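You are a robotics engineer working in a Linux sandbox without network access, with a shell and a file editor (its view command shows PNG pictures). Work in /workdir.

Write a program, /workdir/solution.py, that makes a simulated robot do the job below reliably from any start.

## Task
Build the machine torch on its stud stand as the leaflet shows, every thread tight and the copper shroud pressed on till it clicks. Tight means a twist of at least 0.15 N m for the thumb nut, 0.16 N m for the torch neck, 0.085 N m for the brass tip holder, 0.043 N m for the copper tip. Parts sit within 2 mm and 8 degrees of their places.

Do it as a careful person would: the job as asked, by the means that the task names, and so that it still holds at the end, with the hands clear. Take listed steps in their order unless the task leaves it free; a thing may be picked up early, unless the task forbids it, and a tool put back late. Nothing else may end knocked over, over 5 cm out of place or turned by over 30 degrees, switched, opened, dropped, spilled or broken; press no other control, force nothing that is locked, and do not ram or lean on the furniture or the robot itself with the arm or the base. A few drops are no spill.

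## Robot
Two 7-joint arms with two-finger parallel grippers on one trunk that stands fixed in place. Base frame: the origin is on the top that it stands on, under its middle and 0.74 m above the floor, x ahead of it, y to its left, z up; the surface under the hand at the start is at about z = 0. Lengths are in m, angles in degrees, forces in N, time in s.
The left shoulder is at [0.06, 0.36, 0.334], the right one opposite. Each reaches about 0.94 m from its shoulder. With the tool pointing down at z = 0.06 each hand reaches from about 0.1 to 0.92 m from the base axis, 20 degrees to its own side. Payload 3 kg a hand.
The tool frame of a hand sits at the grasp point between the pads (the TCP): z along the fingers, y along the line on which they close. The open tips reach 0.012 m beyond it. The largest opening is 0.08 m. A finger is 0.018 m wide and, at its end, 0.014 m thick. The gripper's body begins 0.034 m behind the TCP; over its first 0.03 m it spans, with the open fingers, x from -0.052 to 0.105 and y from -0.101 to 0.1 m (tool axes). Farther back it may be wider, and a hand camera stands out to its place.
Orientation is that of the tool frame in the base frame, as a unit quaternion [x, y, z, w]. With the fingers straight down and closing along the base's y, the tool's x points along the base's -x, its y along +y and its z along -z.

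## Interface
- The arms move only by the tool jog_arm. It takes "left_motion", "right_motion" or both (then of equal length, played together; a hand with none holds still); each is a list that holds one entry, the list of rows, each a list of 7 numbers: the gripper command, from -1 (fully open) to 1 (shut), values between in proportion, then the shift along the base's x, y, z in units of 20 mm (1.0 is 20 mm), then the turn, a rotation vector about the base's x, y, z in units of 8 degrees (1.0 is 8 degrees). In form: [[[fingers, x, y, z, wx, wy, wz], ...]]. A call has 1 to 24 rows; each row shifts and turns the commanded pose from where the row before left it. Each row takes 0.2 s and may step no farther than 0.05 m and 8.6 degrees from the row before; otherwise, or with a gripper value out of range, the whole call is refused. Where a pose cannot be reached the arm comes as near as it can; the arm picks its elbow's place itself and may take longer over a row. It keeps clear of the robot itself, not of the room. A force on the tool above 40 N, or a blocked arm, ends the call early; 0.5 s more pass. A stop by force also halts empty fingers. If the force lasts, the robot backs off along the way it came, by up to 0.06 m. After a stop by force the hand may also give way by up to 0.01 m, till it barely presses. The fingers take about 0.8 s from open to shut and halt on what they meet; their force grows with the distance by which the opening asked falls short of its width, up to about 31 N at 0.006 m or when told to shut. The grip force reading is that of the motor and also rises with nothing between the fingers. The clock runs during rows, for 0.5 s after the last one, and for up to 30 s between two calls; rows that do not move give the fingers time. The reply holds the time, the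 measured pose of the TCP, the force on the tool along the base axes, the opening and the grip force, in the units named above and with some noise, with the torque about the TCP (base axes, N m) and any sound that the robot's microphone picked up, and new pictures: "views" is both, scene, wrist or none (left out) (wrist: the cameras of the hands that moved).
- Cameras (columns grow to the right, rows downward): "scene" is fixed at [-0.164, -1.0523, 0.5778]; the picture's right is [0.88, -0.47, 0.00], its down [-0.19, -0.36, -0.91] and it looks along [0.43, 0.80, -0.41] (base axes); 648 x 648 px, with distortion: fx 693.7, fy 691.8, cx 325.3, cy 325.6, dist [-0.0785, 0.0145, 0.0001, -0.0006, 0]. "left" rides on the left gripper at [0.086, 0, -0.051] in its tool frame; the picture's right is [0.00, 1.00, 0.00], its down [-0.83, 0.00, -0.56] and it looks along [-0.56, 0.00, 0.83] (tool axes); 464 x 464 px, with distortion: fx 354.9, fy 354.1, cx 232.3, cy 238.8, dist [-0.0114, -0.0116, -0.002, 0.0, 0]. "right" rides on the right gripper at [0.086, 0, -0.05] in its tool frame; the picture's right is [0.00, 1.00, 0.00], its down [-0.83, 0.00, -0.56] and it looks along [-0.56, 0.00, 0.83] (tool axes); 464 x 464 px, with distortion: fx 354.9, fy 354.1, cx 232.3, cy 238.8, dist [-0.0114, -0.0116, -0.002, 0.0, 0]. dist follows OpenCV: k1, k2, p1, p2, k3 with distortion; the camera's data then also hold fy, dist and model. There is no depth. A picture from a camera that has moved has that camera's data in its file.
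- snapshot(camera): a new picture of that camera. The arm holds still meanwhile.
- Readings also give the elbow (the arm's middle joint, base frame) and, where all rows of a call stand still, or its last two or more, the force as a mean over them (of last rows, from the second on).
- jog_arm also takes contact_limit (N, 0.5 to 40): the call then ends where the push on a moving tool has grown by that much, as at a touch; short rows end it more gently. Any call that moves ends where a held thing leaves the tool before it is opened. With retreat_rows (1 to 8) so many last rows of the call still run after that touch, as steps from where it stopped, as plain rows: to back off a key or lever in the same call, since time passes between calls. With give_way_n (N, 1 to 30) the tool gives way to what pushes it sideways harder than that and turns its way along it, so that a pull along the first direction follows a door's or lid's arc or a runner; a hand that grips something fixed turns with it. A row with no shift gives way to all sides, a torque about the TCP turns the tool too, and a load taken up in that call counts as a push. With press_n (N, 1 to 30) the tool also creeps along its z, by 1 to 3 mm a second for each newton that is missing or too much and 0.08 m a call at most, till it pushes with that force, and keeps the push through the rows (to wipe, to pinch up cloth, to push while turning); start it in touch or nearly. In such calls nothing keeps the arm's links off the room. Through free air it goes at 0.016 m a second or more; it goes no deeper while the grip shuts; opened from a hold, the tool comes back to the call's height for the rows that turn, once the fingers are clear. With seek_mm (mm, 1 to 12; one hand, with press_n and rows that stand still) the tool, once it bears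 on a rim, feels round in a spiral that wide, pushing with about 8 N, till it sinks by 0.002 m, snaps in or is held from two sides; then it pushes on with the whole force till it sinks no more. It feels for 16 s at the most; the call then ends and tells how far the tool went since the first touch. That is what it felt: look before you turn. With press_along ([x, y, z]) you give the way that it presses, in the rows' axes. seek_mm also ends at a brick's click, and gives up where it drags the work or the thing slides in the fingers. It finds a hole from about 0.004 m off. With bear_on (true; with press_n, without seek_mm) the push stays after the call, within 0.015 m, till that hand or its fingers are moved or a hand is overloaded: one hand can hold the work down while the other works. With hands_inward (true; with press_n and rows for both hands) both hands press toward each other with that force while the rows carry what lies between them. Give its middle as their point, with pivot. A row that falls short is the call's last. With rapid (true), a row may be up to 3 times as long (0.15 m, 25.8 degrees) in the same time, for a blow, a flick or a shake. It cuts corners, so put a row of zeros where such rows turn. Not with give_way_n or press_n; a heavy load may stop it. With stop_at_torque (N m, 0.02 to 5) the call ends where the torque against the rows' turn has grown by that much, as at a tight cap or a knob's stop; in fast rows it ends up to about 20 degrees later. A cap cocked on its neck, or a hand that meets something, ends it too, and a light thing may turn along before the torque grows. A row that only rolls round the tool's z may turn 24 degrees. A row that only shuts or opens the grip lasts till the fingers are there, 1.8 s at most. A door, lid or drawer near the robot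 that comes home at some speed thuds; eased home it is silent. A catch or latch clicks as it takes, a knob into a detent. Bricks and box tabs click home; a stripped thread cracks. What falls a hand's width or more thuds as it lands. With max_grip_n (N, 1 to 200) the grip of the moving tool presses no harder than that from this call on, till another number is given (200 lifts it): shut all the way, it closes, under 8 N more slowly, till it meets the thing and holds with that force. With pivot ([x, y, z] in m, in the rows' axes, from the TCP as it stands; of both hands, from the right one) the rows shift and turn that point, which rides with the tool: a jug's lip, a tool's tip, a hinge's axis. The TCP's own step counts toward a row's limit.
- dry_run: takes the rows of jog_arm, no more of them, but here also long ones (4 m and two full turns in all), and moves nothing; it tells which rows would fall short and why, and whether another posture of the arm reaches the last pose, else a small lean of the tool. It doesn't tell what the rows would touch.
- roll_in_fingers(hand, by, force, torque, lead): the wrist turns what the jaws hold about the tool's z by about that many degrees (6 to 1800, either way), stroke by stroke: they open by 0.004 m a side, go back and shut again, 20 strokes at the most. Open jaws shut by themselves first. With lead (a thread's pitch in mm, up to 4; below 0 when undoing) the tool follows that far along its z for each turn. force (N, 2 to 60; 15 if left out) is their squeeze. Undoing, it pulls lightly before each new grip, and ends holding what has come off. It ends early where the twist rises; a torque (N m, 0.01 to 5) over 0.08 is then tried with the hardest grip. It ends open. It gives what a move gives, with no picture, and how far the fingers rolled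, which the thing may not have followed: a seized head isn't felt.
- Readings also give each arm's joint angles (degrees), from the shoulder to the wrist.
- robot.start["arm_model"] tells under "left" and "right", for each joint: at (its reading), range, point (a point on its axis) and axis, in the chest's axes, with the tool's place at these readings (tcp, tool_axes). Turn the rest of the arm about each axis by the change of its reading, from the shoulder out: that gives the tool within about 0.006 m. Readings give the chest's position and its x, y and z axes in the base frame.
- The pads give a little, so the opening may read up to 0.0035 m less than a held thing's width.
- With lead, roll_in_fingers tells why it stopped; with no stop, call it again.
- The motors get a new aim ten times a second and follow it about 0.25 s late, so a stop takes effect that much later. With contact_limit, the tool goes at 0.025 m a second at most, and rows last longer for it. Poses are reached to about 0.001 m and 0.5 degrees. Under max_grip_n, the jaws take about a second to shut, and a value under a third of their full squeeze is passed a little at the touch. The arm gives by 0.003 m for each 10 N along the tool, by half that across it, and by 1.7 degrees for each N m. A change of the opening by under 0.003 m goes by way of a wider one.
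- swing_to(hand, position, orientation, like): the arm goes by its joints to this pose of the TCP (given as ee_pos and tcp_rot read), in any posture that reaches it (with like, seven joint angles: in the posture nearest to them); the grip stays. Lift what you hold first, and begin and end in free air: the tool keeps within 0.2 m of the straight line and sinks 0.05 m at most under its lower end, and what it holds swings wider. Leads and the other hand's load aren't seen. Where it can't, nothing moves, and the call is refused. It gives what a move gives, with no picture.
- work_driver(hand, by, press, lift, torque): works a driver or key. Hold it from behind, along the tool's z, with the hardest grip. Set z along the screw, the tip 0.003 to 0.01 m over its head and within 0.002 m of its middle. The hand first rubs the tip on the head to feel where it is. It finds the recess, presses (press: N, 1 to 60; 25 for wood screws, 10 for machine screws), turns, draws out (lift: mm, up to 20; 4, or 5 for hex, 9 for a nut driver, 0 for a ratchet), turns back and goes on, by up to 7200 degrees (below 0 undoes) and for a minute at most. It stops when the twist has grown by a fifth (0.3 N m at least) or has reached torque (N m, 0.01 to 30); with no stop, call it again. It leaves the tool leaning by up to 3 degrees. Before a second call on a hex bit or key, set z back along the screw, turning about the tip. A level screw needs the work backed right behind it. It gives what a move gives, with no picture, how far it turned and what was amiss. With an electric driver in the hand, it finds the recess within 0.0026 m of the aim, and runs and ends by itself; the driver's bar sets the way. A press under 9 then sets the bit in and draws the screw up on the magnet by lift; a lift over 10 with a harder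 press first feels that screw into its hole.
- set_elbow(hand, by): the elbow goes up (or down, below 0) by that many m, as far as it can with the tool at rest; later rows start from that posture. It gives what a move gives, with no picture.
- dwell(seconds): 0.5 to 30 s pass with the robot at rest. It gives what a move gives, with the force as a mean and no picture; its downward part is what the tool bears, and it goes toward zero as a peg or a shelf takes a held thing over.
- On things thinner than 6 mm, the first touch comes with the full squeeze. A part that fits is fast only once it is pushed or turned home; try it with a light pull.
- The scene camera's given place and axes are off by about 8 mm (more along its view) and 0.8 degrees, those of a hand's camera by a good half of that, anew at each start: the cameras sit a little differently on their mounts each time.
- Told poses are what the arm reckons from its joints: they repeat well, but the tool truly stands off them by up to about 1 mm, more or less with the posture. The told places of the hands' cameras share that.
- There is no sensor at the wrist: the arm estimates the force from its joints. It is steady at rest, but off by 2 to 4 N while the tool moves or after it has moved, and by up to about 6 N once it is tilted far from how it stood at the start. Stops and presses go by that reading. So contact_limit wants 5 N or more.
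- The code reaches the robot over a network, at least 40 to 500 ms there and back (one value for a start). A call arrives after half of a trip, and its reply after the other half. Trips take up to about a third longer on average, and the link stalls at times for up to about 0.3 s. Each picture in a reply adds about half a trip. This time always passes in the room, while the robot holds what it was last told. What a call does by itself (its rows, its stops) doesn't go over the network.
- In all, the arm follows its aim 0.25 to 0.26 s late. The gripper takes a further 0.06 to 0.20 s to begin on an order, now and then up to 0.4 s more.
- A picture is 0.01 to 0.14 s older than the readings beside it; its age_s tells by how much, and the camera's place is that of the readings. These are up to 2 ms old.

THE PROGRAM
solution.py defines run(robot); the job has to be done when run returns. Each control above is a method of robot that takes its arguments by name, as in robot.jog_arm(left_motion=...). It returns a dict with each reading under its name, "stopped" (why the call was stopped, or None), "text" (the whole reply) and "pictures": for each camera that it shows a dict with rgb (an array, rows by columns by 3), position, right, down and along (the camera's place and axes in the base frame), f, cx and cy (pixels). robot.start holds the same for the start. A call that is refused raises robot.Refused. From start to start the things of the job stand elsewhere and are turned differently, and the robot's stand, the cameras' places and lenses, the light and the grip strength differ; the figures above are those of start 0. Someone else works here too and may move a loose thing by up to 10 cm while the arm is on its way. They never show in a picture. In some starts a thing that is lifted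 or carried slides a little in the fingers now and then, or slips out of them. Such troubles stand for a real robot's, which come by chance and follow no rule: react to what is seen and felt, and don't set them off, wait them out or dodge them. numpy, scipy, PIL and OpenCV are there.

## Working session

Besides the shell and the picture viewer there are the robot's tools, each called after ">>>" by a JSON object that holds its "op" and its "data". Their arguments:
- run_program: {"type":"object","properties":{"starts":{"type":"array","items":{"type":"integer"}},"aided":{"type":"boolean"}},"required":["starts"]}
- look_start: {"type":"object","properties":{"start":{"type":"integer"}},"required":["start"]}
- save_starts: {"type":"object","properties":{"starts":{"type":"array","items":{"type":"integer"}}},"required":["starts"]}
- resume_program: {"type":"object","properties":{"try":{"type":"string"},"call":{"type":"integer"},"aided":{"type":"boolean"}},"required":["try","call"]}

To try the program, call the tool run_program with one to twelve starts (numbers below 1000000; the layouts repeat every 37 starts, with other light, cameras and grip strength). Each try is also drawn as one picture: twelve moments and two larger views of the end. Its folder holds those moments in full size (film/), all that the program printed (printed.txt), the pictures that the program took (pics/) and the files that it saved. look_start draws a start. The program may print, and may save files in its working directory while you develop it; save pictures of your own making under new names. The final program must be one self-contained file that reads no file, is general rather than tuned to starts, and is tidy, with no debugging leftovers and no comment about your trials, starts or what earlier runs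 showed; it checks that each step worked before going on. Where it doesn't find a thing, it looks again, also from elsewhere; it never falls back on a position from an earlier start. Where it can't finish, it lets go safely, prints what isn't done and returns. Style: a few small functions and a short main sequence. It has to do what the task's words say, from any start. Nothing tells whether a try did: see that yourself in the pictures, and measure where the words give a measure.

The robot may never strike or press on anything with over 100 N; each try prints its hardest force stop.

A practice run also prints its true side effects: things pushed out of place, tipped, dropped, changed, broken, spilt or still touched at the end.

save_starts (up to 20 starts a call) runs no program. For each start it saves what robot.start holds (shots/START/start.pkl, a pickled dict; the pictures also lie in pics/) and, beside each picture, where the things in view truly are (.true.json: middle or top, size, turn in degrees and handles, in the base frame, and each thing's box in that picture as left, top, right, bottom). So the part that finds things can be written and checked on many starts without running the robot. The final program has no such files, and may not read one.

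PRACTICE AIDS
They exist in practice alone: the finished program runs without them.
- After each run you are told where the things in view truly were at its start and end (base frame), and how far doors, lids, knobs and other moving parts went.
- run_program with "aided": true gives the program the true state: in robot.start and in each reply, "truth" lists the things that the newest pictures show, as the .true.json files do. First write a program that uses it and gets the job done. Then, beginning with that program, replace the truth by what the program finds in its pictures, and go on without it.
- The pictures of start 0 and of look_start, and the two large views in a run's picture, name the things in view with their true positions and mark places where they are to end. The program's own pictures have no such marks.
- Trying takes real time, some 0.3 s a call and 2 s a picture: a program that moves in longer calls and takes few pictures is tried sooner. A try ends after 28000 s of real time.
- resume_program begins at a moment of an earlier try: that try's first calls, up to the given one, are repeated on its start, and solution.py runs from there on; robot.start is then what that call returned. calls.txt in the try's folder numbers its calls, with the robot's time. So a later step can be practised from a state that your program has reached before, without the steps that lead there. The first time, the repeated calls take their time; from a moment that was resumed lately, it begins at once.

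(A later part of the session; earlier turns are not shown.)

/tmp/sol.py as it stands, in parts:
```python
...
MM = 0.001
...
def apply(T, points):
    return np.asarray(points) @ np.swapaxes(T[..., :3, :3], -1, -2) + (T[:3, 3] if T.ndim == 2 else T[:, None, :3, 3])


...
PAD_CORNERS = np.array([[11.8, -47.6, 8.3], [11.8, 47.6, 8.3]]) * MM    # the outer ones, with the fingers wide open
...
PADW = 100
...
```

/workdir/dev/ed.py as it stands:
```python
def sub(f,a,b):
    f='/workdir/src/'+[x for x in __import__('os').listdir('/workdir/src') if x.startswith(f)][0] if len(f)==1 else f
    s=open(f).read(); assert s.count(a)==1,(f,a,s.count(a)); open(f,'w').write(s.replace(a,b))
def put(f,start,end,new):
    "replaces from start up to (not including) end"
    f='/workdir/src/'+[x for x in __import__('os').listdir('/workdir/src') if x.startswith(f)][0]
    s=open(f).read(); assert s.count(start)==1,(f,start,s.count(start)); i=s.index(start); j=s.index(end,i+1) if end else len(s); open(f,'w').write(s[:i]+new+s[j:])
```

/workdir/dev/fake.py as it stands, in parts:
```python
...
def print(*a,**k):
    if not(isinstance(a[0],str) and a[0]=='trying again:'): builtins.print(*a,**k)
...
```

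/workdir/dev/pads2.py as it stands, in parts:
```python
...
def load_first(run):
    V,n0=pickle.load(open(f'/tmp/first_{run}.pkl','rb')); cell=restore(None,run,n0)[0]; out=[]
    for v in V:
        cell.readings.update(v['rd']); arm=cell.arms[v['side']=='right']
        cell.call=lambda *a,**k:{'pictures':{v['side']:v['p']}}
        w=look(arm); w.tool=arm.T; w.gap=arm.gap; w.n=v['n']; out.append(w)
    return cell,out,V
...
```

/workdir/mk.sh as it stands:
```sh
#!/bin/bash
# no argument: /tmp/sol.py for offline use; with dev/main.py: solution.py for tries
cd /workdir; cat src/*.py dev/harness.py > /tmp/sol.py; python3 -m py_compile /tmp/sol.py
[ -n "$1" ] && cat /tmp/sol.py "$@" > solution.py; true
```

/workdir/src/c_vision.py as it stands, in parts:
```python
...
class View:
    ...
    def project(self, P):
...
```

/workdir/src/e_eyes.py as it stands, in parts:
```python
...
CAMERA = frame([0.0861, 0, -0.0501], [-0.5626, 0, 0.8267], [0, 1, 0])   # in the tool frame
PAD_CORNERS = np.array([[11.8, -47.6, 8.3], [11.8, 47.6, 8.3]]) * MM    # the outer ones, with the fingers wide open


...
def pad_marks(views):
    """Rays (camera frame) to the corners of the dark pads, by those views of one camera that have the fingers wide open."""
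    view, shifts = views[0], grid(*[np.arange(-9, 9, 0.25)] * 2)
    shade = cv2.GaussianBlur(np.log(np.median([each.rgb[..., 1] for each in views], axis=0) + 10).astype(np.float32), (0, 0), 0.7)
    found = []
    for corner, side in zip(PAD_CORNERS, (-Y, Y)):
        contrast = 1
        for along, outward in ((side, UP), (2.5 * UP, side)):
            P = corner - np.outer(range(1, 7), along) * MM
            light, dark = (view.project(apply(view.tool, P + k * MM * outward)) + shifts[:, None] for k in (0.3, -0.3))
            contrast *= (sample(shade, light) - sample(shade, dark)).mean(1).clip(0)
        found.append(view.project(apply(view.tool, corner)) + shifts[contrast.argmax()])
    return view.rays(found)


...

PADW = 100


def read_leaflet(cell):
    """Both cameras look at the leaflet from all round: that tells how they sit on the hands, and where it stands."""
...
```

```bash
cd /workdir && cat src/g_work.py
```

```text
# ------------------------------------------------------------------ handling

STILL = [[1, 0, 0, 0, 0, 0, 0]] * 2   # rows in which a hand that holds something stands still
FIRM = 31                             # N


@dataclass
class Place:
    """Where a part is to go: its seats, how far above them it begins to go on and ends, and the thing under them."""
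    seats: np.ndarray
    entry: float
    base: Thing


def squeeze(kind):
    return FIRM if kind in PLATES + LONG_PARTS else 16 if kind == "insulator ring" else 25


def close_in(arm, tool):
    """Takes the open fingers the last bit of their way, and eases off if their tips touch down a little early."""
    arm.reach(backed(tool, 0.012), contact_limit=10)
    arm.slide(tool, contact_limit=8)
    short = (tool - arm.T)[:3, 3] @ tool[:3, 2]
    if apart(arm.T, tool)[0] > 3.5 * MM:
        raise Mishap(f"the {arm.side} hand is held up")
    if short > 1.5 * MM:
        arm.slide(backed(tool, short + 0.3 * MM))


def home_in(arm, thing, hold, others):
    """From the standoff, measures the part on the way in. Gives the tool pose for the hold."""
    level = angle(thing.axis, UP) % 90 < 0.1 or angle(thing.axis, UP) % 90 > 89.9
    spread = (1.5, 1.5, 1) + (0.001 if level else 1.5,) * 2 + (3,)
    known = replace(thing)
    arm.reach(backed(thing.T @ hold, STANDOFF))
    views = look_across(arm)
    for back in (STANDOFF, 0.03):
        if back < STANDOFF:
            arm.reach(backed(thing.T @ hold, back))
        views.append(look(arm))
        seen = track(known, views, spread, others)
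        note('   home_in', round(seen.score, 2), round(rate(seen, views[-1:], others, TRUST), 2), ((seen.middle - known.middle) * 1000).round(1), turn_of(seen.T[:3, :3] @ known.T[:3, :3].T).round(1), off_truth(arm.cell, seen))
        if not in_sight(seen, views[-1], others):
            raise Mishap(f"the {thing.kind} is not where it was")
        thing.T = grounded(seen)
    return thing.T @ hold


def grip(arm, thing, width):
    """Shuts the fingers on the part, which is the arm's load from then on."""
    arm.set_fingers(0, max_grip_n=squeeze(thing.kind))
    if not width - 3.5 * MM < arm.gap < width + 2.5 * MM:
        arm.set_fingers(opening_for(thing.kind))
        raise Mishap(f"the fingers did not shut on the {thing.kind}")
    arm.load, arm.held, arm.up = Thing(thing.kind, inv(arm.T) @ thing.T), arm.gap, arm.T[2, :3]
    arm.load.T[1, 3] -= arm.load.middle[1]


def check_grip(arm, view, pushed=False):
    """Measures how the load sits in the fingers. It slides up or down; that it has turned needs a push or clear signs."""
    known, pads = arm.carried[0], arm.T @ pose([0, 0, 6 * MM])
    ups = [arm.T[2, :3]] + [arm.up] * (angle(arm.up, arm.T[2, :3]) > 20)
    slides = [(0.05 + 3 * abs(x), 0.5, 0.05 + 3 * abs(z)) for x, _, z in ups]
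    slides += [tuple(np.max(slides, 0))] * (len(ups) > 1)
    yaw, others = 0.001 if known.shape.round else 0.5, arm.cell.around(known)
    slid = max((track(known, [view], (*slide, 0.05, 0.1, yaw), others, pads) for slide in slides), key=lambda seen: seen.score)
    turned = track(known, [view], (*np.add(slides[-1], [0.5, 0, 0.5]), 0.5, 8, yaw), others, pads)
    seen = turned if turned.score > slid.score * (1.15 if pushed else 1.4) else slid
    note('   check_grip', round(slid.score, 2), round(turned.score, 2), ((slid.middle - known.middle) @ pads[:3, :3] * 1000).round(1), ((turned.middle - known.middle) @ pads[:3, :3] * 1000).round(1), (turn_of(turned.T[:3, :3] @ known.T[:3, :3].T) @ pads[:3, :3]).round(1)[1], 'TURNED' * (seen is turned), off_truth(arm.cell, seen))
    if not in_sight(seen, view, others):
        raise Mishap(f"the {known.kind} has shifted in the fingers")
    if seen is slid and np.abs((seen.middle - known.middle) @ pads[:3, [0, 2]]).max() < 1.5 * MM:
        seen = fit(known, [view], (0.03, 0.4, 0.03, 0.05, 0.1, yaw), others, pads)
    arm.load.T, arm.up = inv(arm.T) @ seen.T, ups[0]


def lift(arm):
    """Raises the load till it is clear of what it stood on or between."""
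    cell, held = arm.cell, arm.carried[0]
    rises = np.arange(0.015, 0.13, 0.005)
    gaps = cell.distance(apply(held.T, held.shape.skin) + rises[:, None, None] * UP).min(1)
    arm.slide(shifted(arm.T, rises[np.argmax(gaps > 0.012)] * UP), speed=0.4)
    arm.back_off(0.03)
    view = look(arm)
    check_grip(arm, view)
    arm.load.T = inv(arm.T) @ right_way_round(arm.carried[0], [view], cell.around(arm.carried[0]), doubt=1.3).T


def let_go(arm):
    """Opens the fingers and draws the hand back. Gives the part that it held."""
    thing, arm.load = arm.carried[0], None
    arm.set_fingers(opening_for(thing.kind))
    arm.back_off(0.015, speed=0.3)
    arm.back_off(0.045)
    return thing


def pick(cell, thing, plan):
    _, arm, posture, thing.T, hold = plan
    note('PICK', thing.kind, arm.side, round(plan[0], 1), hold["pitch"], (hold["T"][:3, 3] * 1000).round(1), round(float(tilt_of(thing.T @ hold["T"]))))
    arm.other.make_room(thing.middle)
    arm.set_fingers(opening_for(thing.kind))
    if not arm.travel(posture):
        raise Mishap(f"the hand finds no way to the {thing.kind}")
    tools = home_in(arm, thing, hold["T"], cell.around(thing)) @ pose(np.outer([0, -1, 1, -2, 2], Y) * MM)
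    close_in(arm, tools[cell.hand_gap(tools, arm.gap, [thing], 2.5 * MM).argmax()])   # a little off centre, in a tight spot
    grip(arm, thing, hold["width"])
    cell.things.remove(thing)
    lift(arm)
    return arm


def hand_over(giver, seats):
    """Passes the load to the other hand, which takes it so that it can go on the seats."""
    taker, kind = giver.other, giver.load.kind
    taker.set_fingers(opening_for(kind))
    for giver_q, taker_q, giver.load.T, hold in islice(plan_handover(giver, seats), 6):
        note('HANDOVER', giver_q.round(), taker_q.round(), hold["pitch"], (hold["T"][:3, 3] * 1000).round(1))
        taker.make_room(giver.chain.forward(giver_q)[0][0, :3, 3])
        if giver.travel(giver_q) and taker.travel(taker_q):
            break
    else:
        raise Mishap(f"the hands find no way to pass the {kind} on")
    check_grip(giver, look(giver))
    thing = giver.carried[0]
    close_in(taker, home_in(taker, thing, hold["T"], []))
    grip(taker, thing, hold["width"])
    let_go(giver)
    taker.back_off(0.03)
    giver.make_room(seats[0, :3, 3])
    check_grip(taker, look(taker))
    return taker


def as_seen(cell, base, views):
    """The small move that takes a thing from where it is known to be to where these views show it."""
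    found = track(base, views, (1.2, 1.2, 0.8, 0.001, 0.001, 0.001 if base.shape.round else 0.5), cell.around(base))
    note('   as seen', len(views), round(found.score, 2), ((found.middle - base.middle) * 1000).round(1), turn_of(found.T[:3, :3] @ base.T[:3, :3].T).round(2))
    return found.T @ inv(base.T) if found.score > FAINT / 2 else pose()


def aim(arm, place, seat):
    """Brings the load over the seat, measuring both by the camera. Gives the seat as this hand sees it."""
    cell, kind = arm.cell, arm.load.kind
    high = clear_height(cell, seat, kind)
    arm.slide(lookout(seat @ inv(arm.load.T), high))
    views = look_across(arm)
    for heights in ([high, place.entry + 0.006], [place.entry + 0.003]):
        views.append(look(arm))
        check_grip(arm, views[-1])
        seen = as_seen(cell, place.base, views) @ seat
        tool = seen @ inv(arm.load.T)
        if cell.hand_gap(np.array([tool, backed(tool, 0.06)]), arm.gap).min() < -5 * MM:
            raise Mishap(f"the hand has no room for the {kind} as it sits in the fingers")
        for height in heights:
            (arm.slide if height == high else arm.reach)(shifted(tool, height * UP))
    return seen


def sink(arm, seat, force):
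    """Lowers the load to the seat, slowly at the end, till it meets something."""
    for height, speed in ((5 * MM, 0.08), (-2.5 * MM, 0.035)):
        drop = arm.carried[0].T[2, 3] - seat[2, 3] - height
        if drop > MM and arm.slide(shifted(arm.aim, -drop * UP), speed, contact_limit=force)["stopped"]:
            break


def lower(arm, seat, entry):
    """Lowers the load into or over what it goes on; if it meets a rim, feels for the hole. Tells whether it is down."""
    def height():
        return 0 if arm.cell.clicked else arm.carried[0].T[2, 3] - seat[2, 3]

    enough, arm.cell.clicked = np.clip(entry / 2, 1.7 * MM, 3.2 * MM), False
    sink(arm, seat, 6)
    note('   lower', round(height() * 1000, 1), 'of', round(entry * 1000, 1), ((arm.carried[0].T[:2, 3] - seat[:2, 3]) * 1000).round(1))
    if height() > enough and "out of reach" in arm.cell.readings["text"]:
        raise Mishap(f"the {arm.side} arm does not reach down to the {arm.load.kind}'s place")
    for _ in range(2):
        if height() > enough:
            arm.jog(STILL, press_n=8, seek_mm=3, press_along=[0, 0, -1])
            check_grip(arm, look(arm), pushed=True)
            note('   sought', round(height() * 1000, 1), ((arm.carried[0].T[:2, 3] - seat[:2, 3]) * 1000).round(1))
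            if angle(arm.carried[0].axis, seat[:3, 2]) > 6 and not arm.cell.clicked:
                return False
        if enough < height() < entry - 3 * MM:
            sink(arm, seat, 12)
            note('   lower', round(height() * 1000, 1))
    return height() < enough


def put(arm, place):
    """Brings the load onto its place, by way of the other hand if need be. Gives the arm that holds it, and the seat."""
    def ways():
        return ways_to_put(arm, arm.load, place.seats) or ways_to_put(arm, arm.load, place.seats, short=2 * MM)

    if not ways():
        arm = hand_over(arm, place.seats)
    arm.other.make_room(place.seats[0, :3, 3])
    seat = next((seat for posture, seat in ways() if arm.travel(posture)), None)
    if seat is None:
        raise Mishap(f"the hand finds no way to set the {arm.load.kind} down")
    note('PUT', arm.load.kind, arm.side, arm.q.round())
    for _ in range(3):
        seen = aim(arm, place, seat)
        if lower(arm, seen, place.entry):
            return arm, seen
        rise = clear_height(arm.cell, seat, arm.load.kind) + seat[2, 3] - arm.carried[0].T[2, 3]
        arm.slide(shifted(arm.T, rise * UP), speed=0.3)
    raise Mishap(f"the {arm.load.kind} does not go on")


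def blockers(cell, thing, seats):
    """The loose parts that keep this one from going to the seats, and else a plan to pick it."""
    found = in_the_way(cell, thing, -MM) + ([] if seats is None else in_the_way(cell, Thing(thing.kind, seats[0]), 4 * MM))
    found = [other for other in found if other is not thing]
    plan = None if found else plan_pick(cell, thing, seats, [thing])
    if found or plan:
        return found, plan
    places = np.array([thing.middle] + ([] if seats is None else [seats[0, :3, 3]]))
    near = sorted((other for other in cell.loose if other is not thing),
                  key=lambda other: other.distance(places, 0.2).min() - other.box[1][2] / 2)
    count = next((n for n in (1, 2, 4) if plan_pick(cell, thing, seats, [thing] + near[:n])), 0)
    return near[:count][::-1], None


def stroke(arm, thing, tool, shift):
    """Comes down behind the part, pushes it along and rises again."""
    arm.reach(shifted(tool, 0.03 * unit(arm.T[:3, 3] - tool[:3, 3])), contact_limit=12)
    arm.reach(tool, speed=0.1, contact_limit=10)
    thing.T = shifted(thing.T, shift - RAKE_GAP * unit(shift))
    arm.slide(shifted(arm.aim, shift), speed=0.1, contact_limit=12)
    arm.slide(shifted(arm.aim, -2 * MM * unit(shift)))
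    arm.slide(shifted(arm.aim, 0.05 * UP), speed=0.3)


def shove(cell, thing):
    """Pushes a part out of a nook with shut fingers. Tells whether it could."""
    plan = plan_shove(cell, thing)
    if plan is None:
        return False
    arm, posture, tool, shift = plan
    note('RAKE', 'shove', thing.kind, arm.side, (shift * 1000).round(), tool[:3, 0].round(2))
    arm.other.make_room(thing.middle)
    arm.set_fingers(0, max_grip_n=10)
    if not arm.travel(posture):
        raise Mishap(f"the hand finds no way behind the {thing.kind}")
    stroke(arm, thing, tool, shift)
    return True


def rake(cell, thing, waiting):
    """Draws a part away from the robot's base, where no hand can go, with the torch neck. Tells whether it could."""
    if any(other.kind == RAKE for other in (*cell.built, *waiting, thing)):
        return False
    neck = find(cell, RAKE)
    rakes, ideal = plan_rakes(cell, thing), Thing(RAKE, inv(pose([0, 0, 0.066], DOWN)))
    seats = next((stroke[0] for stroke in rakes if any(way_to_rake(arm, ideal, [stroke]) for arm in cell.arms)), None)
    if seats is None:
        return False
    arm = fetch(cell, neck, seats, (*waiting, thing))
    way = way_to_rake(arm, arm.load, rakes)
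    if way is None:
        arm = hand_over(arm, seats)
        way = way_to_rake(arm, arm.load, rakes)
    arm.other.make_room(thing.middle)
    if way is None or not arm.travel(way[0]):
        raise Mishap(f"the hand finds no way behind the {thing.kind}")
    _, seat, shift = way
    note('RAKE', thing.kind, arm.side, arm.q.round(), (shift * 1000).round(), round(angle(seat[:3, 2], UP)), round(float(tilt_of(arm.T))))
    check_grip(arm, look(arm))
    stroke(arm, thing, seat @ inv(arm.load.T), shift)
    check_grip(arm, look(arm), pushed=True)
    put_away(arm)
    return True


def dislodge(cell, thing, waiting):
    """Moves a part that cannot be taken up as it should be to a better spot. Gives it as it lies then."""
    plan = plan_pick(cell, thing, None, [thing])
    if not plan and cell.elbow_room(thing.middle) < 0.15 and rake(cell, thing, waiting):
        return thing
    plan = plan or plan_pick(cell, thing, None, [thing], scant=True)
    if plan:
        return put_away(pick(cell, thing, plan))
    if shove(cell, thing) or rake(cell, thing, waiting):
        return thing
    raise Mishap(f"the hands have no room for the {thing.kind}")


def fetch(cell, thing, seats=None, waiting=()):
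    """Takes the part up for the seats, after setting aside what is in its way. Gives the arm that holds it."""
    for _ in range(6):
        inspect(cell, thing)
        found, plan = blockers(cell, thing, seats)
        if plan:
            return pick(cell, thing, plan)
        found = [other for other in found if other not in waiting]
        note('ASIDE', (found + [thing])[0].kind, (found + [thing])[0].middle.round(3))
        if found:
            put_away(fetch(cell, found[0], None, (*waiting, thing)))
        else:
            thing = dislodge(cell, thing, waiting)
    raise Mishap(f"the {thing.kind} is shut in")


def lay_down(arm, seat):
    """Lowers the load till it bears on something. If that is well above the seat, it rises again and tells so."""
    start = arm.T
    arm.slide(shifted(seat, 0.012 * UP) @ inv(arm.load.T), speed=0.5, contact_limit=8)
    if arm.carried[0].T[2, 3] > seat[2, 3] + 0.025:
        arm.slide(start)
        return False
    sink(arm, seat, 6)
    return True


def put_away(arm):
    """Sets the load down on a free spot, level if the hand can do that. Gives it as it lies there."""
    cell, kind = arm.cell, arm.load.kind
    hanging = Thing(kind, pose(arm.T[:3, 3], DOWN) @ arm.load.T)
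    for resting in (levelled(hanging), hanging):
        tips = apply(resting.T @ inv(arm.load.T), [[-0.009, 0, 0.012], [0.009, 0, 0.012]])
        for seats in free_seats(cell, resting, min(resting.box[0][2], tips[:, 2].min() - 2 * MM)):
            arm.other.make_room(seats[0, :3, 3])
            for posture, seat in ways_to_put(arm, arm.load, seats, count=2):
                if arm.travel(posture) and lay_down(arm, seat):
                    cell.things.append(replace(let_go(arm), score=LIKELY))
                    return cell.things[-1]
    raise Mishap(f"the {arm.side} hand finds no place to lay the {kind} down")


def uncover(cell):
    """Sets aside the loose parts that lean, since they may lie on another, and looks where they were."""
    for thing in cell.loose:
        if thing in cell.things and thing.kind in PLATES + LONG_PARTS and angle(thing.axis, levelled(thing).axis) > 5:
            spot = thing.middle * [1, 1, 0]
            put_away(fetch(cell, thing))
            refresh(cell, views_round(cell, spot, 0.22, 3))


def search(cell, missing):
    """Looks for parts as long as some are missing: where one was lost, everywhere, under others."""
    searches = [lambda: refresh(cell, views_round(cell, cell.last_seen, 0.3, 3))] * (cell.last_seen is not None)
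    searches += [lambda: refresh(cell, survey(cell, 0.08)), lambda: uncover(cell),
                 lambda: refresh(cell, survey(cell, -0.04)), lambda: refresh(cell, survey(cell))]
    while searches and missing():
        searches.pop(0)()


def find(cell, kind):
    """The loose part of that kind that was seen best."""
    def found():
        return [thing for thing in cell.loose if thing.kind == kind]

    search(cell, lambda: not found())
    if not found():
        raise Failed(f"no {kind} is in sight")
    return max(found(), key=lambda thing: thing.score)
```

```bash
cd /workdir && cat src/h_build.py
```

```text
# ------------------------------------------------------------------ the torch

@dataclass(frozen=True)
class Thread:
    start: float   # the height in mm at which the part rests on it, not yet turned
    pitch: float
    tight: float   # N m
    tool: float    # the height of the tool over the part's bottom, in mm


@dataclass(frozen=True)
class Step:
    """A part, what it is aimed by, and the heights in mm at which its bottom begins to go on and ends."""
    kind: str
    base: str
    entry: float
    seat: float
    x: float = 0
    y: float = 0
    thread: Thread = None

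    def pose(self, cell, height=None):
        return cell.built[0].T @ pose(np.array([self.x, self.y, self.seat if height is None else height]) * MM)

    def place(self, cell):
        end = self.seat if self.thread is None else self.thread.start
        turns = pose(R=turn(UP, np.arange(0, 360, 15))) if self.kind == "brass tip holder" else symmetries(self.kind)
        base = next((thing for thing in cell.built if thing.kind == self.base), cell.built[0])
        return Place(self.pose(cell, end) @ turns, (self.entry - end) * MM, base)


STEPS = [
    Step("insulating plate", "stand", 84.7, 21.9),
    Step("spring housing", "stand", 84.7, 29.8),
    *[Step("die spring", "spring housing", 45.8, 34, x, y) for x, y in POCKETS],
    Step("neck plate", "stand", 84.7, 46),
    *[Step("thumb nut", "neck plate", 84.7, 67.8, x, 0, Thread(74.3, 1.0, 0.15, 17.5)) for x in STUDS],
    Step("torch neck", "neck plate", 83.5, 72.1, thread=Thread(78.4, 2.0, 0.16, 66)),
    Step("insulator ring", "torch neck", 156, 140.2),
    Step("brass tip holder", "torch neck", 156, 148.7, thread=Thread(152.9, 1.25, 0.085, 20)),
    Step("gas diffuser", "brass tip holder", 172.7, 148.8),
    Step("copper tip", "torch neck", 172.7, 166, thread=Thread(169.4, 1.0, 0.043, 21)),
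    Step("copper shroud", "torch neck", 195, 139.8),
]
STROKE = 240   # degrees that the wrist turns in one go


def roll(arm, degrees, pitch=0.0, step=24, **options):
    """Turns the tool about its own axis, clockwise for degrees above 0, following a thread of that pitch."""
    n, z = max(1, math.ceil(abs(degrees) / step)), arm.aim[:3, 2]
    row = [1 - arm.opening / 0.04, *(z * pitch * MM * degrees / 360 / n / 0.02).tolist(), *(z * degrees / n / 8).tolist()]
    return arm.jog([row] * n, **options)


class Screwing:
    """Screws a part home that rests on its thread, stroke by stroke, watching it go down."""

    def __init__(self, cell, part, step):
        self.cell, self.part, self.thread = cell, part, step.thread
        self.arm = max(cell.arms, key=lambda arm: np.linalg.norm(part.middle - arm.foot))
        self.hold = pose([0, 0, self.thread.tool * MM], DOWN)
        self.others = cell.around(part)
        self.seat, self.travel = step.pose(cell)[2, 3], (step.thread.start - step.seat) * MM
        self.start, self.heights = None, []

    def come_down(self):
        """Brings the open hand round the part, with the wrist wound back."""
        arm, part = self.arm, self.part
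        arm.other.make_room(part.middle)
        arm.set_fingers(opening_for(part.kind))
        poses = part.T @ symmetries(part.kind)
        index, Q = arm.chain.postures(backed(poses @ self.hold, STANDOFF), ELBOWS[:1] + [10, 0, -15, 0, 0, 0, 0])
        k = np.argmin(np.abs(arm.chain.wound(Q) - 42))
        if not arm.travel(Q[k]):
            raise Mishap(f"the hand finds no way to the {part.kind}")
        part.T = poses[index[k]]
        close_in(arm, home_in(arm, part, self.hold, self.others))
        self.start = arm.T
        note('   come_down', arm.q.round(), 'height', round((part.T[2, 3] - self.seat) * 1000, 2))

    def wind_back(self):
        """Opens the fingers, turns back, measures the part's height, and gets ready to grip it again."""
        arm, part = self.arm, self.part
        arm.set_fingers(opening_for(part.kind))
        roll(arm, 60 - (turn_of(arm.T[:3, :3] @ self.start[:3, :3].T) @ self.start[:3, 2] + 60) % 360)
        view = look(arm)
        seen = track(part, [view], (0.15, 0.15, 1.2, 0.001, 0.001, 0.001 if part.shape.round else 20), self.others)
        note('   stroke height', round((seen.T[2, 3] - self.seat) * 1000, 2), round(seen.score, 2), arm.q.round(), off_truth(self.cell, seen))
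        if not in_sight(seen, view, self.others):
            raise Mishap(f"the {part.kind} has come off its thread")
        part.T = min(seen.T @ symmetries(part.kind), key=lambda T: apart(T @ self.hold, self.start)[1] + 1000 * (
            arm.chain.wound(arm.q) + turn_of((T @ self.hold)[:3, :3] @ arm.T[:3, :3].T) @ arm.T[:3, 2] < 5))
        self.heights.append(np.clip(part.T[2, 3] - self.seat, -2 * MM, min(self.heights) + MM))
        part.T[2, 3] = self.seat + self.heights[-1]
        if abs(arm.q[2]) > 45:
            arm.back_off(STANDOFF)
            self.come_down()
        else:
            arm.reach(part.T @ self.hold)

    def gain(self, strokes):
        """How many strokes' worth the part has sunk in the last so many."""
        before = self.heights[-1 - strokes] if len(self.heights) > strokes else np.inf
        return (before - self.heights[-1]) / (self.thread.pitch * MM * STROKE / 360)

    def run_down(self):
        """Turns the part with a light grip till it is on its seat and sinks no more."""
        self.heights = [self.part.T[2, 3] - self.seat]
        low = max(min(2.5 * MM, 0.55 * self.travel), self.heights[0] - 0.7 * self.travel)
        while self.gain(3) > 1.3 or self.heights[-1] > low:
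            if self.gain(7) < 1:
                raise Mishap(f"the {self.part.kind} does not run down its thread")
            self.arm.set_fingers(0, max_grip_n=14)
            roll(self.arm, STROKE, self.thread.pitch, **({"press_n": 5} if self.gain(3) < 1.3 else {}))
            self.wind_back()

    def tighten(self):
        """Turns on with a firm grip till the twist is over the least, and then till the fingers slip."""
        arm = self.arm
        for _ in range(4):
            arm.set_fingers(0, max_grip_n=FIRM)
            reply = roll(arm, 120, step=5, stop_at_torque=self.thread.tight + 0.025)
            note('   twist', reply["stopped"], reply[arm.side + "_moment"])
            if "torque" in str(reply["stopped"]):
                roll(arm, 90, step=5)
                arm.set_fingers(opening_for(self.part.kind))
                return
            self.wind_back()
        raise Mishap(f"the {self.part.kind} does not get tight")

    def finish(self):
        self.come_down()
        self.run_down()
        self.tighten()
        self.arm.back_off(0.015, speed=0.3)
        self.arm.back_off(0.045)
        self.part.T = track(self.part, [look(self.arm)], (0.3, 0.3, 0.5, 0.001, 0.001, 20), self.others).T


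def press_home(arm):
    """Presses the shroud on till it clicks."""
    for force in (12, 25):
        arm.jog(STILL * 2, press_n=force, press_along=[0, 0, -1])
        if arm.cell.clicked:
            return
    raise Mishap("the copper shroud does not click")


def check_placed(cell, step, views):
    """Makes sure that the part in work is at its place, by the views at hand or else from two other sides."""
    part, others = cell.in_work, cell.around(cell.in_work)
    highest = 3 * MM if step.thread is None else (step.thread.start - step.seat + 2.5) * MM
    for closer in [False] * bool(views) + [True]:
        views = views_round(cell, part.middle, 0.145 + part.shape.size) if closer else views
        seen = track(part, views, (0.4 + closer, 0.4 + closer, 3, 2, 2, 1), others)
        off = seen.T[:3, 3] - (as_seen(cell, step.place(cell).base, views) @ step.pose(cell))[:3, 3]
        note('   in place', round(seen.score, 2), (off * 1000).round(1), round(angle(seen.axis, UP), 1), off_truth(cell, seen))
        if seen.score > SURE and np.linalg.norm(off[:2]) < 4 * MM and -3.5 * MM < off[2] < highest and angle(seen.axis, UP) < 7:
            return
    sights = [(view, view.unexplained(others)) for view in views]
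    middles = [seen.T @ pose(part.shape.middle), step.pose(cell) @ pose(part.shape.middle, turn(X, 180))]
    seen = settle_on(part.kind, middles + list(climb(part.kind, part.middle, sights, others)), views, others)
    cell.in_work, cell.last_seen = None, part.middle * [1, 1, 0]
    part.T, part.score = seen.T, seen.score
    if seen.score < LIKELY:
        cell.things.remove(part)
    raise Mishap(f"the {part.kind} is not in its place")


def set_in(cell, step):
    """Fetches the step's part and leaves it on its place. Gives the arm that did it."""
    place = step.place(cell)
    arm, seat = put(fetch(cell, find(cell, step.kind), place.seats), place)
    if step.kind == "copper shroud":
        press_home(arm)
    let_go(arm)
    cell.in_work = Thing(step.kind, seat if seat[2, 2] > 0 else seat @ symmetries(step.kind)[-1])
    cell.things.append(cell.in_work)
    return arm


def mount(cell, step):
    """Does one step of the leaflet. After a mishap it goes on with a part that is on already."""
    views = [] if cell.in_work else [look(set_in(cell, step))]
    part = cell.in_work
    check_placed(cell, step, views)
    if step.thread:
        Screwing(cell, part, step).finish()
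    part.T[:3, 3], cell.in_work = step.pose(cell)[:3, 3], None
    cell.built.append(part)


def recover(cell):
    """Gets both hands empty and into free air."""
    for arm in cell.arms:
        if arm.load is None and arm.margin(arm.q)[0] < 0:
            arm.set_fingers(max(arm.gap + 6 * MM, arm.opening))
            arm.back_off(0.06)
    for arm in cell.arms:
        if arm.load is not None:
            put_away(arm)


def persist(cell, job, *arguments):
    """Does the job, with new tries after mishaps."""
    for cell.mishaps in range(12):
        try:
            if cell.mishaps:
                recover(cell)
            return job(cell, *arguments)
        except (Mishap, cell.robot.Refused) as mishap:
            print("trying again:", mishap)
            note('MISHAP', mishap)
    raise Failed("too many mishaps")


def shut_in_later(cell, thing):
    """Whether the loose part is shut in, or would be much harder to get at beside what is built before it."""
    if cell.built[0].distance(thing.middle[None], 0.2)[0] > 0.11 and cell.elbow_room(thing.middle) > 0.15:
        return False
    steps = STEPS[:max(i for i, step in enumerate(STEPS) if step.kind == thing.kind) + 1]
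    seats, loose, things = steps[-1].place(cell).seats, cell.loose, cell.things
    now = plan_pick(cell, thing, seats, loose)
    cell.things = things + [Thing(step.kind, step.pose(cell)) for step in steps[:-1]]
    later = plan_pick(cell, thing, seats, loose)
    cell.things = things
    return now is None or later is None or later[0] > now[0] + 5


def clear_the_stand(cell):
    """Sets aside the parts that stand too near the stand or the robot, while the neck is still free to rake them out."""
    search(cell, lambda: any(lacking(kind, cell.things) for kind in PARTS))
    for thing in sorted(cell.loose, key=lambda thing: -thing.box[1][2]):
        if thing in cell.things and shut_in_later(cell, thing):
            note('ASIDE', thing.kind, thing.middle.round(3))
            put_away(fetch(cell, thing))


def get_bearings(cell):
    """Finds the leaflet, the stand, the boards and the parts, keeping high over the table till then."""
    clutter = Thing("clutter", pose([0.3, 0, 0]))
    cell.things = [clutter, Thing("leaflet's strip", pose([0.57, 0, 0]))]
    leaflet = read_leaflet(cell)
    cell.things = [clutter, leaflet]
    known, views = [leaflet] + [Thing("robot's foot", pose(arm.foot)) for arm in cell.arms], []
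    for offset in (0, 0.08):
        if any(lacking(kind, known) for kind in FIXTURES + PARTS):
            views += survey(cell, offset)
            add_fixtures(views, known)
            take_stock(views, known)
    cell.things, cell.built = known, [thing for thing in known if thing.kind == "stand"]
    if not cell.built:
        raise Failed("the stand is not in sight")


def stand_clear(cell):
    """Takes both hands, empty, away from the work."""
    try:
        recover(cell)
        for arm in cell.arms:
            arm.make_room(cell.built[0].middle if cell.built else 0.4 * X)
    except (Failed, Mishap) as failure:
        print("the hands may not be clear:", failure)


def run(robot):
    cell = Cell(robot)
    try:
        get_bearings(cell)
        for step in STEPS:
            if step is STEPS[0] or step.kind == RAKE:
                persist(cell, clear_the_stand)
            persist(cell, mount, step)
        print("the torch is built")
    except Failed as failure:
        print(f"stopped: {failure}. Not done:", ", ".join(step.kind for step in STEPS[max(0, len(cell.built) - 1):]))
    stand_clear(cell)
```

```bash
cd /workdir && cp -r src src_old9 && python3 - <<'E'
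exec(open('dev/ed.py').read())
sub('e','PAD_CORNERS = np.array([[11.8, -47.6, 8.3], [11.8, 47.6, 8.3]]) * MM    # the outer ones, with the fingers wide open\n',
 'PAD_CORNERS = np.array([[11.3, -47.6, 8], [11.3, 47.6, 8]]) * MM       # the outer ones, with the fingers wide open\nPAD_WEIGHT = 100                                                       # for how many marks of print each of them counts\n')
sub('e','* PADW\n','* PAD_WEIGHT\n')
sub('e','PADW = 100\n\n\n','')
sub('e','np.arange(-9, 9, 0.25)','np.arange(-11, 11, 0.25)')
E
./mk.sh; cat dev/off.py; cat dev/fake.py; cat dev/harness.py; (time python3 dev/pads3.py) 2>&1 | cut -c1-200 | tail -45
```

```text
"offline access to solution.py and saved states"
import sys,runpy,pickle,time,os; sys.path.insert(0,'/workdir/dev')
from load import *
__name__='<run_path>'
import types; sys.modules['<run_path>']=types.ModuleType('x')
_s=os.environ.get('SOL','/tmp/sol.py'); exec(compile(open(_s).read(),_s,'exec'))
exec(open('/workdir/dev/viz.py').read())
note=print
def views_of(run,cell,ns=None):
    out={}
    for n,tag,side,p,rd in shots(run):
        if ns is None or n in ns:
            cell.readings.update(rd); arm=[a for a in cell.arms if a.side==side][0]
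            cell.call=lambda *a,**k:{'pictures':{side:p}}
            out[n]=look(arm); out[n].tool=arm.T; out[n].gap=arm.gap
    del cell.call
    return out
exec(open('/workdir/dev/off.py').read()); exec(open('/workdir/dev/data.py').read())
import traceback
VERB=os.environ.get('V')
LOG=[]
def note(*a):
    s=' '.join(str(x) for x in a)
    if VERB and not s.startswith('   '): print(f'[{time.process_time()-T0:.0f}]',s,flush=True)
    LOG.append(a)
import builtins
def print(*a,**k):
    if not(isinstance(a[0],str) and a[0]=='trying again:'): builtins.print(*a,**k)
class FakeRobot:
    class Refused(Exception): pass
    def __init__(s,cell): s.cell=cell; s.width=0; s.n=0; s.swings=0
    def out(s,arm,q,gap=None):
        T=arm.chain.forward(q)[0][0]; r={arm.side+'_joint angles':q,arm.side+'_ee_pos':T[:3,3],arm.side+'_tcp_rot':Rotation.from_matrix(T[:3,:3]).as_quat(),'stopped':None,'text':'',arm.side+'_moment':[0,0,0]}
        if gap is not None: r[arm.side+'_finger_gap']=gap
        s.n+=1; return r
    def swing_to(s,hand,position,like,orientation):
        s.swings+=1; return s.out([a for a in s.cell.arms if a.side==hand][0],np.array(like))
    def jog_arm(s,left_motion=None,right_motion=None,**o):
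        arm=s.cell.arms[left_motion is None]; T=arm.aim; q=arm.q
        for r in (left_motion or right_motion)[0]:
            T=nudged(T,np.r_[np.array(r[1:4])*0.02,np.radians(np.array(r[4:])*8)])
            Q,ok=arm.chain.solve(T[None],q[None],5); q=Q[0]
        if not ok[0]: note('SHORT',arm.side,q.round(),sys._getframe(3).f_code.co_name,sys._getframe(4).f_code.co_name)
        g=arm.robot_gap(q)[0]
        if g<0.011 and sys._getframe(4).f_code.co_name not in('home_in','grip','let_go') and not all(a.T[2,3]>0.1 and np.linalg.norm(a.T[:3,3]-a.other.T[:3,3])<0.15 for a in s.cell.arms): note('GUARD',round(g*1000),sys._getframe(4).f_code.co_name)
        return {**s.out(arm,q,max(0.04*(1-r[0]),s.width if r[0]>0.99 else 0)),'heard':'snap','text':'' if ok[0] else 'out of reach'}
class FV:
    def outline(s,*a): return [1]
def look(arm): return FV()
def refresh(*a): pass
def track(t,*a): return Thing(t.kind,t.T.copy(),1)
fit=track
def rate(*a): return 1
def off_truth(*a): return ''
def check_placed(*a): pass
_grip=grip
def grip(arm,thing,width): arm.cell.robot.width=width; _grip(arm,thing,width)
def lower(arm,seat,entry): arm.slide(seat@inv(arm.load.T)); return True
def sink(arm,seat,force): arm.slide(seat@inv(arm.load.T))
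def _rd(s): s.heights=[0.003]
Screwing.run_down=_rd; Screwing.tighten=lambda s:None
def survey(*a): return []
def right_way_round(t,*a,**k): return t
_stroke=stroke
def stroke(arm,thing,tool,shift):
    _stroke(arm,thing,tool,shift); mode=os.environ.get('TOPPLE')
    if mode and thing.shape.height>1.5*thing.shape.width and abs(thing.axis[2])>0.9:
        w=unit(shift*[1,1,0]); ax=w if mode=='r' else np.cross(UP,w)
        m=thing.middle*[1,1,0]+w*0.008+UP*thing.shape.width/2
        thing.T=frame(m-ax*thing.shape.height/2,ax,UP); note('RAKE','toppled',thing.middle.round(3),round(float(arm.cell.elbow_room(thing.middle)),3))
def load_layout(st):
    run=[r for r in RUNS if r.endswith('start'+st)][0]
    n=sorted(int(f.split('_')[-1][:-4]) for f in glob.glob(f'/workdir/runs/{run}/state_*.pkl'))[0]
    old,_=restore(None,run,n); R=type('R',(),{'start':old.readings}); cell=Cell(R); cell.robot=FakeRobot(cell)
    K,TR=pickle.load(open(f'/workdir/known_fake/{st}.pkl','rb')); cell.things=[Thing(*k) for k in K]
    for t in cell.things:
        if 'holder' in t.kind: t.T=t.T@pose(R=turn(UP,30))
    FIX={'9':('thumb nut',0,[0.35,-0.246,0]),'11':('thumb nut',1,[0.407,-0.267,0]),'19':('thumb nut',1,[0.464,-0.204,0]),'15':('insulator ring',None,[0.184,-0.554,0]),'23':('die spring',3,None)}
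    if st in FIX:
        k,i,p=FIX[st]
        if i is not None: t=[t for t in cell.things if t.kind==k][i]; cell.things.remove(t)
        cell.things.append(Thing(k,pose(p if p else t.middle*[1,1,0]+[0,0,0.012]),0.5))
    if st=='23': cell.things.append(Thing('plate board',pose([0.345,0.46,0],turn(UP,-90))))
    if st=='34': t=[t for t in cell.things if t.kind=='thumb nut'][1]; t.T=pose([0.408,-0.009,0.0])
    cell.built=[t for t in cell.things if t.kind=='stand']
    return cell
if __name__!='x' and not os.environ.get('NORUN'):
  for st in sys.argv[1].split(','):
    cell=load_layout(st); T0=time.process_time(); LOG.clear(); res='ok'
    import builtins
    try:
        for step in STEPS:
            if step is STEPS[0] or step.kind==RAKE: persist(cell,clear_the_stand)
            persist(cell,mount,step)
    except Failed as e: res=f'FAILED {step.kind if len(cell.built)>1 else ""} {e}'
    except Exception: traceback.print_exc(); res='CRASH'
    ev=[]
    for a in LOG:
        if a[0]=='PICK' and (a[3]>7 or a[4]): ev.append(f'{a[1].split()[-1]}:{a[3]}/p{a[4]:.0f}/t{a[6]}')
        elif a[0] in('ASIDE',): ev.append('ASIDE-'+a[1].split()[-1])
        elif a[0]=='MISHAP' and str(a[1]) not in ev: ev.append(str(a[1]))
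        elif a[0]=='RAKE': ev.append(' '.join(map(str,a)))
        elif a[0]=='HANDOVER': ev.append('HO')
        elif a[0] in('SHORT','GUARD'): ev.append(' '.join(map(str,a)))
    print(st,res,f'{time.process_time()-T0:.0f}s calls {cell.robot.n} swings {cell.robot.swings}',' '.join(ev),flush=True)

# ---- development harness
import pickle as _pk, time as _tm, os as _os, sys as _sys, traceback as _tb
np.set_printoptions(precision=4,suppress=True,linewidth=220)
class Logged:
    def __init__(s,robot,n=0):
        s._r=robot; s.Refused=robot.Refused; s.start=robot.start; s.n=n; s.t0=_tm.time(); s.f=open('calls.pkl','wb'); s.txt=open('log.txt','w',buffering=1)
        _pk.dump(('start',{},dict(robot.start),n),s.f); globals()['note']=s.note
    def note(s,*a): print(*a,file=s.txt)
    def __getattr__(s,name):
        fn=getattr(s._r,name)
        def call(**kw):
            short={k:(f'{len(v[0])}x{np.round(v[0][0],3).tolist()}' if k.endswith('motion') else np.round(v,3).tolist() if isinstance(v,(list,float)) else v) for k,v in kw.items() if k!='orientation'}
            if name=='swing_to': short=kw['hand']+str(np.round(kw['like']).astype(int).tolist())
            try: r=fn(**kw)
            except s.Refused as e:
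                s.note(f'#- {name} {short} REFUSED {e}'); raise
            s.n+=1
            _pk.dump((name,kw,dict(r),s.n),s.f); s.f.flush()
            h=kw.get('hand') or ('left' if 'left_motion' in kw else 'right' if 'right_motion' in kw else None)
            o=''
            if h and name!='dry_run' or name=='dwell':
                for h in ([h] if h else ['left','right']):
                    o+=f" p={r.get(h+'_ee_pos')} F={r.get(h+'_wrist_force')} M={r.get(h+'_moment')} g={r.get(h+'_finger_gap')} {r.get(h+'_grasp_force')}N"
            extra={k:v for k,v in r.items() if k not in('text','pictures','truth','time_s','stopped','arm_model','taken') and not k.startswith(('left_','right_','chest','left joints','right joints','stopped in'))}
            more=[l for l in r['text'].split('\n') if l.strip() and not l.startswith(('time_s','left_','right_','chest','stopped in','left joints','right joints')) and l.split(':')[0] not in extra] if name!='snapshot' else ''
            s.note(f"#{s.n} t={r.get('time_s')} rt={_tm.time()-s.t0:.0f} {name} {short}{o} {('STOP '+str(r['stopped']).split('; the commanded')[0].replace('the force on the tool changed by as much as was asked','TOUCH').replace('stopped in row ','')) if r['stopped'] else ''} {extra or ''} {more or ''}")
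            return r
        return call
import copyreg as _cr
class _P(_pk.Pickler):
    def persistent_id(s,o):
        if isinstance(o,Logged): return 'robot'
        if isinstance(o,type) and globals().get(o.__name__) is o and o.__module__==Cell.__module__: return o.__name__
    def reducer_override(s,o):
        if not isinstance(o,(type,Logged)) and globals().get(type(o).__name__) is type(o) and type(o).__module__==Cell.__module__: return (_cr._reconstructor,(type(o),object,None),o.__dict__)
        return NotImplemented
def checkpoint(cell,name,**extra):
    with open(f'state_{cell.robot.n}.pkl','wb') as f: _P(f).dump((cell,extra))
    cell.robot.note('CHECKPOINT',name,cell.robot.n)
def restore(robot,run,n):
    class U(_pk.Unpickler):
        def persistent_load(s,k): return robot if k=='robot' else globals()[k]
    return U(open(f'/workdir/runs/{run}/state_{n}.pkl','rb')).load()
def note(*a): pass
def off_truth(cell,thing):
    T=[t for t in cell.readings.get('truth',[]) if t['name']==thing.kind]
    if not T: return ''
    t=min(T,key=lambda t:np.linalg.norm(np.array(t['centre'])-thing.middle)); d=(thing.middle-t['centre'])*1000
    return f"<{d[0]:.0f} {d[1]:.0f} {d[2]:.0f} t{angle(thing.axis,UP):.0f}/{t['tilt']}>"
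030_start100 14 [[-0.0, -0.7, 0.3], [-0.8, 0.1, 0.1]] [[0.2, -0.1, 0.3], [-0.2, -0.0, -0.2]] [[0.14, 0.02, 0.03], [0.02, 0.05, 0.0]]
030_start101 14 [[0.2, 0.2, -0.3], [-0.7, 0.2, 0.2]] [[0.1, 0.0, -0.1], [-0.3, 0.0, 0.0]] [[-0.04, -0.02, -0.08], [-0.0, 0.05, -0.05]]
030_start105 14 [[-1.0, 0.2, 0.4], [1.5, 0.3, 0.9]] [[-0.5, 0.0, 0.0], [0.6, -0.0, -0.0]] [[0.01, 0.08, -0.03], [-0.11, 0.18, -0.04]]
030_start108 14 [[-0.9, 0.2, 1.0], [-0.0, 0.3, 0.7]] [[-0.2, 0.0, 0.1], [0.1, 0.0, -0.1]] [[0.01, 0.18, -0.07], [-0.04, 0.17, -0.07]]
030_start109 14 [[-1.3, -0.1, 1.1], [1.2, 0.3, 0.8]] [[-0.6, -0.0, 0.4], [0.5, -0.0, -0.2]] [[0.07, 0.16, -0.1], [-0.09, 0.21, -0.08]]
030_start75 14 [[-1.8, -0.6, -1.3], [0.4, 0.8, 0.2]] [[-0.4, -0.0, -0.1], [0.3, 0.0, 0.1]] [[0.21, -0.23, -0.01], [-0.15, 0.0, 0.0]]
030_start84 14 [[-0.6, 0.6, 0.3], [0.7, 0.5, -0.1]] [[-0.2, 0.0, 0.1], [0.4, 0.0, -0.0]] [[-0.08, 0.03, -0.06], [-0.09, 0.01, -0.05]]
030_start85 14 [[-0.5, -0.3, 0.8], [-0.6, -0.2, 1.7]] [[-0.1, -0.0, -0.1], [-0.1, -0.0, -0.0]] [[0.08, 0.16, -0.05], [0.06, 0.34, -0.07]]
030_start87 14 [[0.6, 0.2, 0.1], [0.4, 0.5, 0.1]] [[0.1, 0.0, -0.1], [-0.0, 0.0, -0.1]] [[-0.06, 0.05, -0.1], [-0.1, 0.05, -0.09]]
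030_start93 14 [[1.3, -1.2, -0.7], [-1.0, 0.9, 0.7]] [[0.5, -0.9, -0.1], [-0.9, 0.1, 0.2]] [[-0.0, -0.1, 0.05], [-0.14, 0.08, 0.02]]
030_start94 14 [[-0.2, -1.1, 0.0], [0.8, -0.3, -0.6]] [[-0.1, -0.0, 0.1], [0.1, -0.0, 0.1]] [[0.2, -0.01, -0.03], [0.02, -0.13, -0.03]]
030_start95 14 [[1.4, -0.5, -0.5], [-0.3, 0.2, 1.0]] [[0.3, -0.4, -0.2], [-0.4, 0.0, 0.1]] [[-0.07, -0.07, 0.05], [-0.04, 0.19, 0.01]]
031_start112 14 [[-1.5, -0.9, -0.3], [2.4, 0.5, -0.8]] [[-0.6, -0.1, 0.2], [1.4, 0.0, -0.3]] [[0.21, -0.08, -0.06], [-0.14, -0.09, -0.04]]
031_start115 14 [[0.9, -1.3, 0.6], [-0.8, -0.3, 0.9]] [[0.3, -0.0, -0.1], [-0.5, 0.0, 0.0]] [[0.18, 0.16, -0.11], [0.08, 0.17, -0.09]]
031_start119 14 [[2.0, -0.9, 0.4], [-1.2, -0.0, 0.1]] [[0.6, -0.1, 0.1], [-1.2, -0.0, 0.1]] [[0.06, 0.08, -0.16], [-0.01, 0.0, -0.15]]
031_start121 14 [[0.3, -0.0, -0.4], [0.8, -0.1, -0.4]] [[-0.1, 0.0, 0.3], [0.1, 0.0, -0.1]] [[-0.02, -0.13, -0.03], [-0.03, -0.04, -0.02]]
031_start125 14 [[1.2, 0.8, 0.4], [-0.8, 0.2, -0.0]] [[0.4, 0.0, 0.1], [-0.3, 0.0, -0.1]] [[-0.19, 0.07, -0.01], [0.0, 0.01, -0.05]]
031_start127 14 [[-0.7, -0.4, -0.0], [1.6, -0.2, 0.4]] [[-0.5, -0.0, 0.1], [0.5, 0.0, 0.1]] [[0.07, -0.02, -0.04], [-0.02, 0.06, -0.03]]
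031_start128 14 [[-0.3, -0.1, 1.0], [0.5, 0.3, 0.6]] [[-0.1, 0.0, -0.0], [0.1, 0.0, -0.0]] [[0.02, 0.19, 0.02], [-0.07, 0.12, 0.01]]
031_start134 14 [[-0.4, -0.4, 0.9], [0.3, -0.3, -0.0]] [[-0.1, -0.0, 0.3], [0.1, -0.0, -0.1]] [[0.09, 0.12, -0.01], [0.04, 0.01, -0.01]]
031_start138 14 [[-1.4, 0.2, 0.3], [-2.1, -1.3, -1.5]] [[-0.1, -0.0, 0.0], [-0.3, -0.7, -0.4]] [[0.08, 0.05, 0.04], [0.26, -0.26, 0.08]]
031_start140 14 [[-0.7, 0.2, -0.3], [1.0, 0.5, -0.1]] [[-0.4, 0.0, 0.0], [0.3, 0.0, -0.2]] [[-0.01, -0.05, 0.02], [-0.12, 0.02, 0.0]]
031_start144 14 [[1.4, -0.5, -0.8], [1.1, 0.2, 1.4]] [[0.2, -0.0, -0.1], [0.0, 0.0, -0.1]] [[-0.0, -0.14, 0.01], [-0.1, 0.27, -0.0]]
031_start145 14 [[-0.9, 0.5, 1.1], [-0.2, 0.3, 1.4]] [[-0.2, 0.0, -0.2], [0.1, 0.0, -0.1]] [[-0.03, 0.24, -0.05], [-0.02, 0.29, -0.04]]
032_start157 14 [[-1.3, -0.8, 0.4], [0.6, -0.2, 0.1]] [[-0.4, -0.0, -0.2], [0.3, -0.0, -0.1]] [[0.18, 0.1, -0.01], [0.02, 0.04, -0.0]]
032_start158 14 [[0.1, 0.1, 0.9], [-0.7, 0.3, 0.4]] [[0.1, 0.0, -0.1], [-0.3, 0.0, -0.3]] [[-0.02, 0.19, -0.04], [-0.02, 0.14, -0.03]]
032_start160 14 [[-1.2, 0.3, -0.3], [-0.0, 1.0, 0.4]] [[-0.2, 0.0, 0.1], [0.1, 0.0, 0.1]] [[0.02, -0.07, -0.0], [-0.16, 0.06, 0.02]]
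032_start163 14 [[-0.7, 0.0, -0.6], [-0.2, 0.0, -0.5]] [[-0.2, -0.0, -0.1], [0.1, -0.0, -0.1]] [[0.03, -0.09, -0.02], [0.01, -0.09, 0.01]]
032_start166 14 [[-0.9, -0.4, -0.3], [2.6, 0.6, 0.5]] [[-0.5, -0.0, -0.3], [1.0, 0.1, 0.1]] [[0.09, 0.0, -0.06], [-0.18, 0.09, -0.07]]
032_start170 14 [[-2.0, -0.2, 1.5], [0.2, 0.3, -1.3]] [[-0.6, -0.0, 0.4], [0.3, 0.0, 0.2]] [[0.13, 0.2, 0.06], [-0.04, -0.29, 0.02]]
032_start173 14 [[-0.8, -0.5, 0.1], [-0.0, 0.4, -0.2]] [[-0.1, -0.1, -0.1], [0.1, 0.0, -0.1]] [[0.15, 0.07, -0.11], [-0.07, -0.01, -0.11]]
032_start175 14 [[0.2, -0.2, 0.3], [-0.1, 1.0, -0.1]] [[0.1, -0.0, -0.1], [-0.1, 0.1, -0.0]] [[0.03, 0.09, -0.01], [-0.2, -0.01, -0.02]]
032_start178 14 [[-0.7, 0.8, -1.2], [-1.4, 0.9, 1.5]] [[-0.0, 0.0, 0.1], [-0.2, 0.1, -0.1]] [[-0.09, -0.21, -0.07], [-0.07, 0.3, -0.04]]
032_start180 14 [[-1.0, -0.2, -0.6], [1.9, 0.8, -0.1]] [[-0.5, -0.0, -0.1], [0.7, 0.1, -0.3]] [[0.06, -0.09, 0.01], [-0.21, 0.04, 0.05]]
032_start182 14 [[-2.0, 0.8, 0.7], [1.5, 1.1, 0.1]] [[-1.2, 0.0, 0.2], [0.5, 0.0, 0.0]] [[-0.09, 0.09, -0.01], [-0.24, 0.03, -0.04]]
032_start184 14 [[0.1, -0.1, -0.6], [0.3, 1.0, 0.5]] [[0.0, -0.0, 0.0], [-0.0, 0.0, 0.1]] [[0.01, -0.11, 0.02], [-0.18, 0.07, 0.0]]
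[[-0.0606  0.057   0.1917]
 [-0.0285 -0.024  -0.0119]] [[1.0672 0.5654 0.6911]
 [0.4404 0.147  0.1555]] [-0.7898  0.      0.6134] [-0.6134  0.     -0.7898]

real	2m59.126s
user	5m1.763s
sys	0m6.710s
```

```bash
cd /workdir && cat > /tmp/p4.py <<'E'
import os; os.environ['NORUN']='1'
exec(open('/workdir/dev/pads2.py').read())
tiles=[]
for run,k in (('030_start93',0),('031_start138',1),('030_start95',0),('030_start100',0)):
    cell,views,V=load_first(run); arm=cell.arms[k]
    own=[v for v in views[:14] if v.arm is arm][:7]; v=own[0]
    rays=pad_marks(own); px=v.project(apply(v.T,rays)); ex=v.project(apply(v.tool,PAD_CORNERS)); print(run,(px-ex).round(1))
    med=np.median([e.rgb for e in own],axis=0).astype(np.uint8)
    row=[]
    for (x,y),e in zip(px,ex):
        t=cv2.warpAffine(med[...,::-1].copy(),np.array([[5,0,150-5*x],[0,5,120-5*y]]),(300,300)); t=np.clip(t*1.6,0,255).astype(np.uint8); cv2.circle(t,(150,120),2,(0,0,255),-1); cv2.circle(t,(int(150+5*(e[0]-x)),int(120+5*(e[1]-y))),2,(0,255,0),-1); row.append(t)
    tiles.append(np.vstack(row))
cv2.imwrite('/tmp/a.png',np.hstack(tiles))
E
python3 /tmp/p4.py
```

```text
030_start93 [[  0.3   1.7]
 [ -5.8 -11. ]]
031_start138 [[-11.   -1.8]
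 [  5.5 -11. ]]
030_start95 [[ 2.5  2.7]
 [-5.  -6.8]]
030_start100 [[ 0.5 -1.8]
 [-0.  -3.8]]
```

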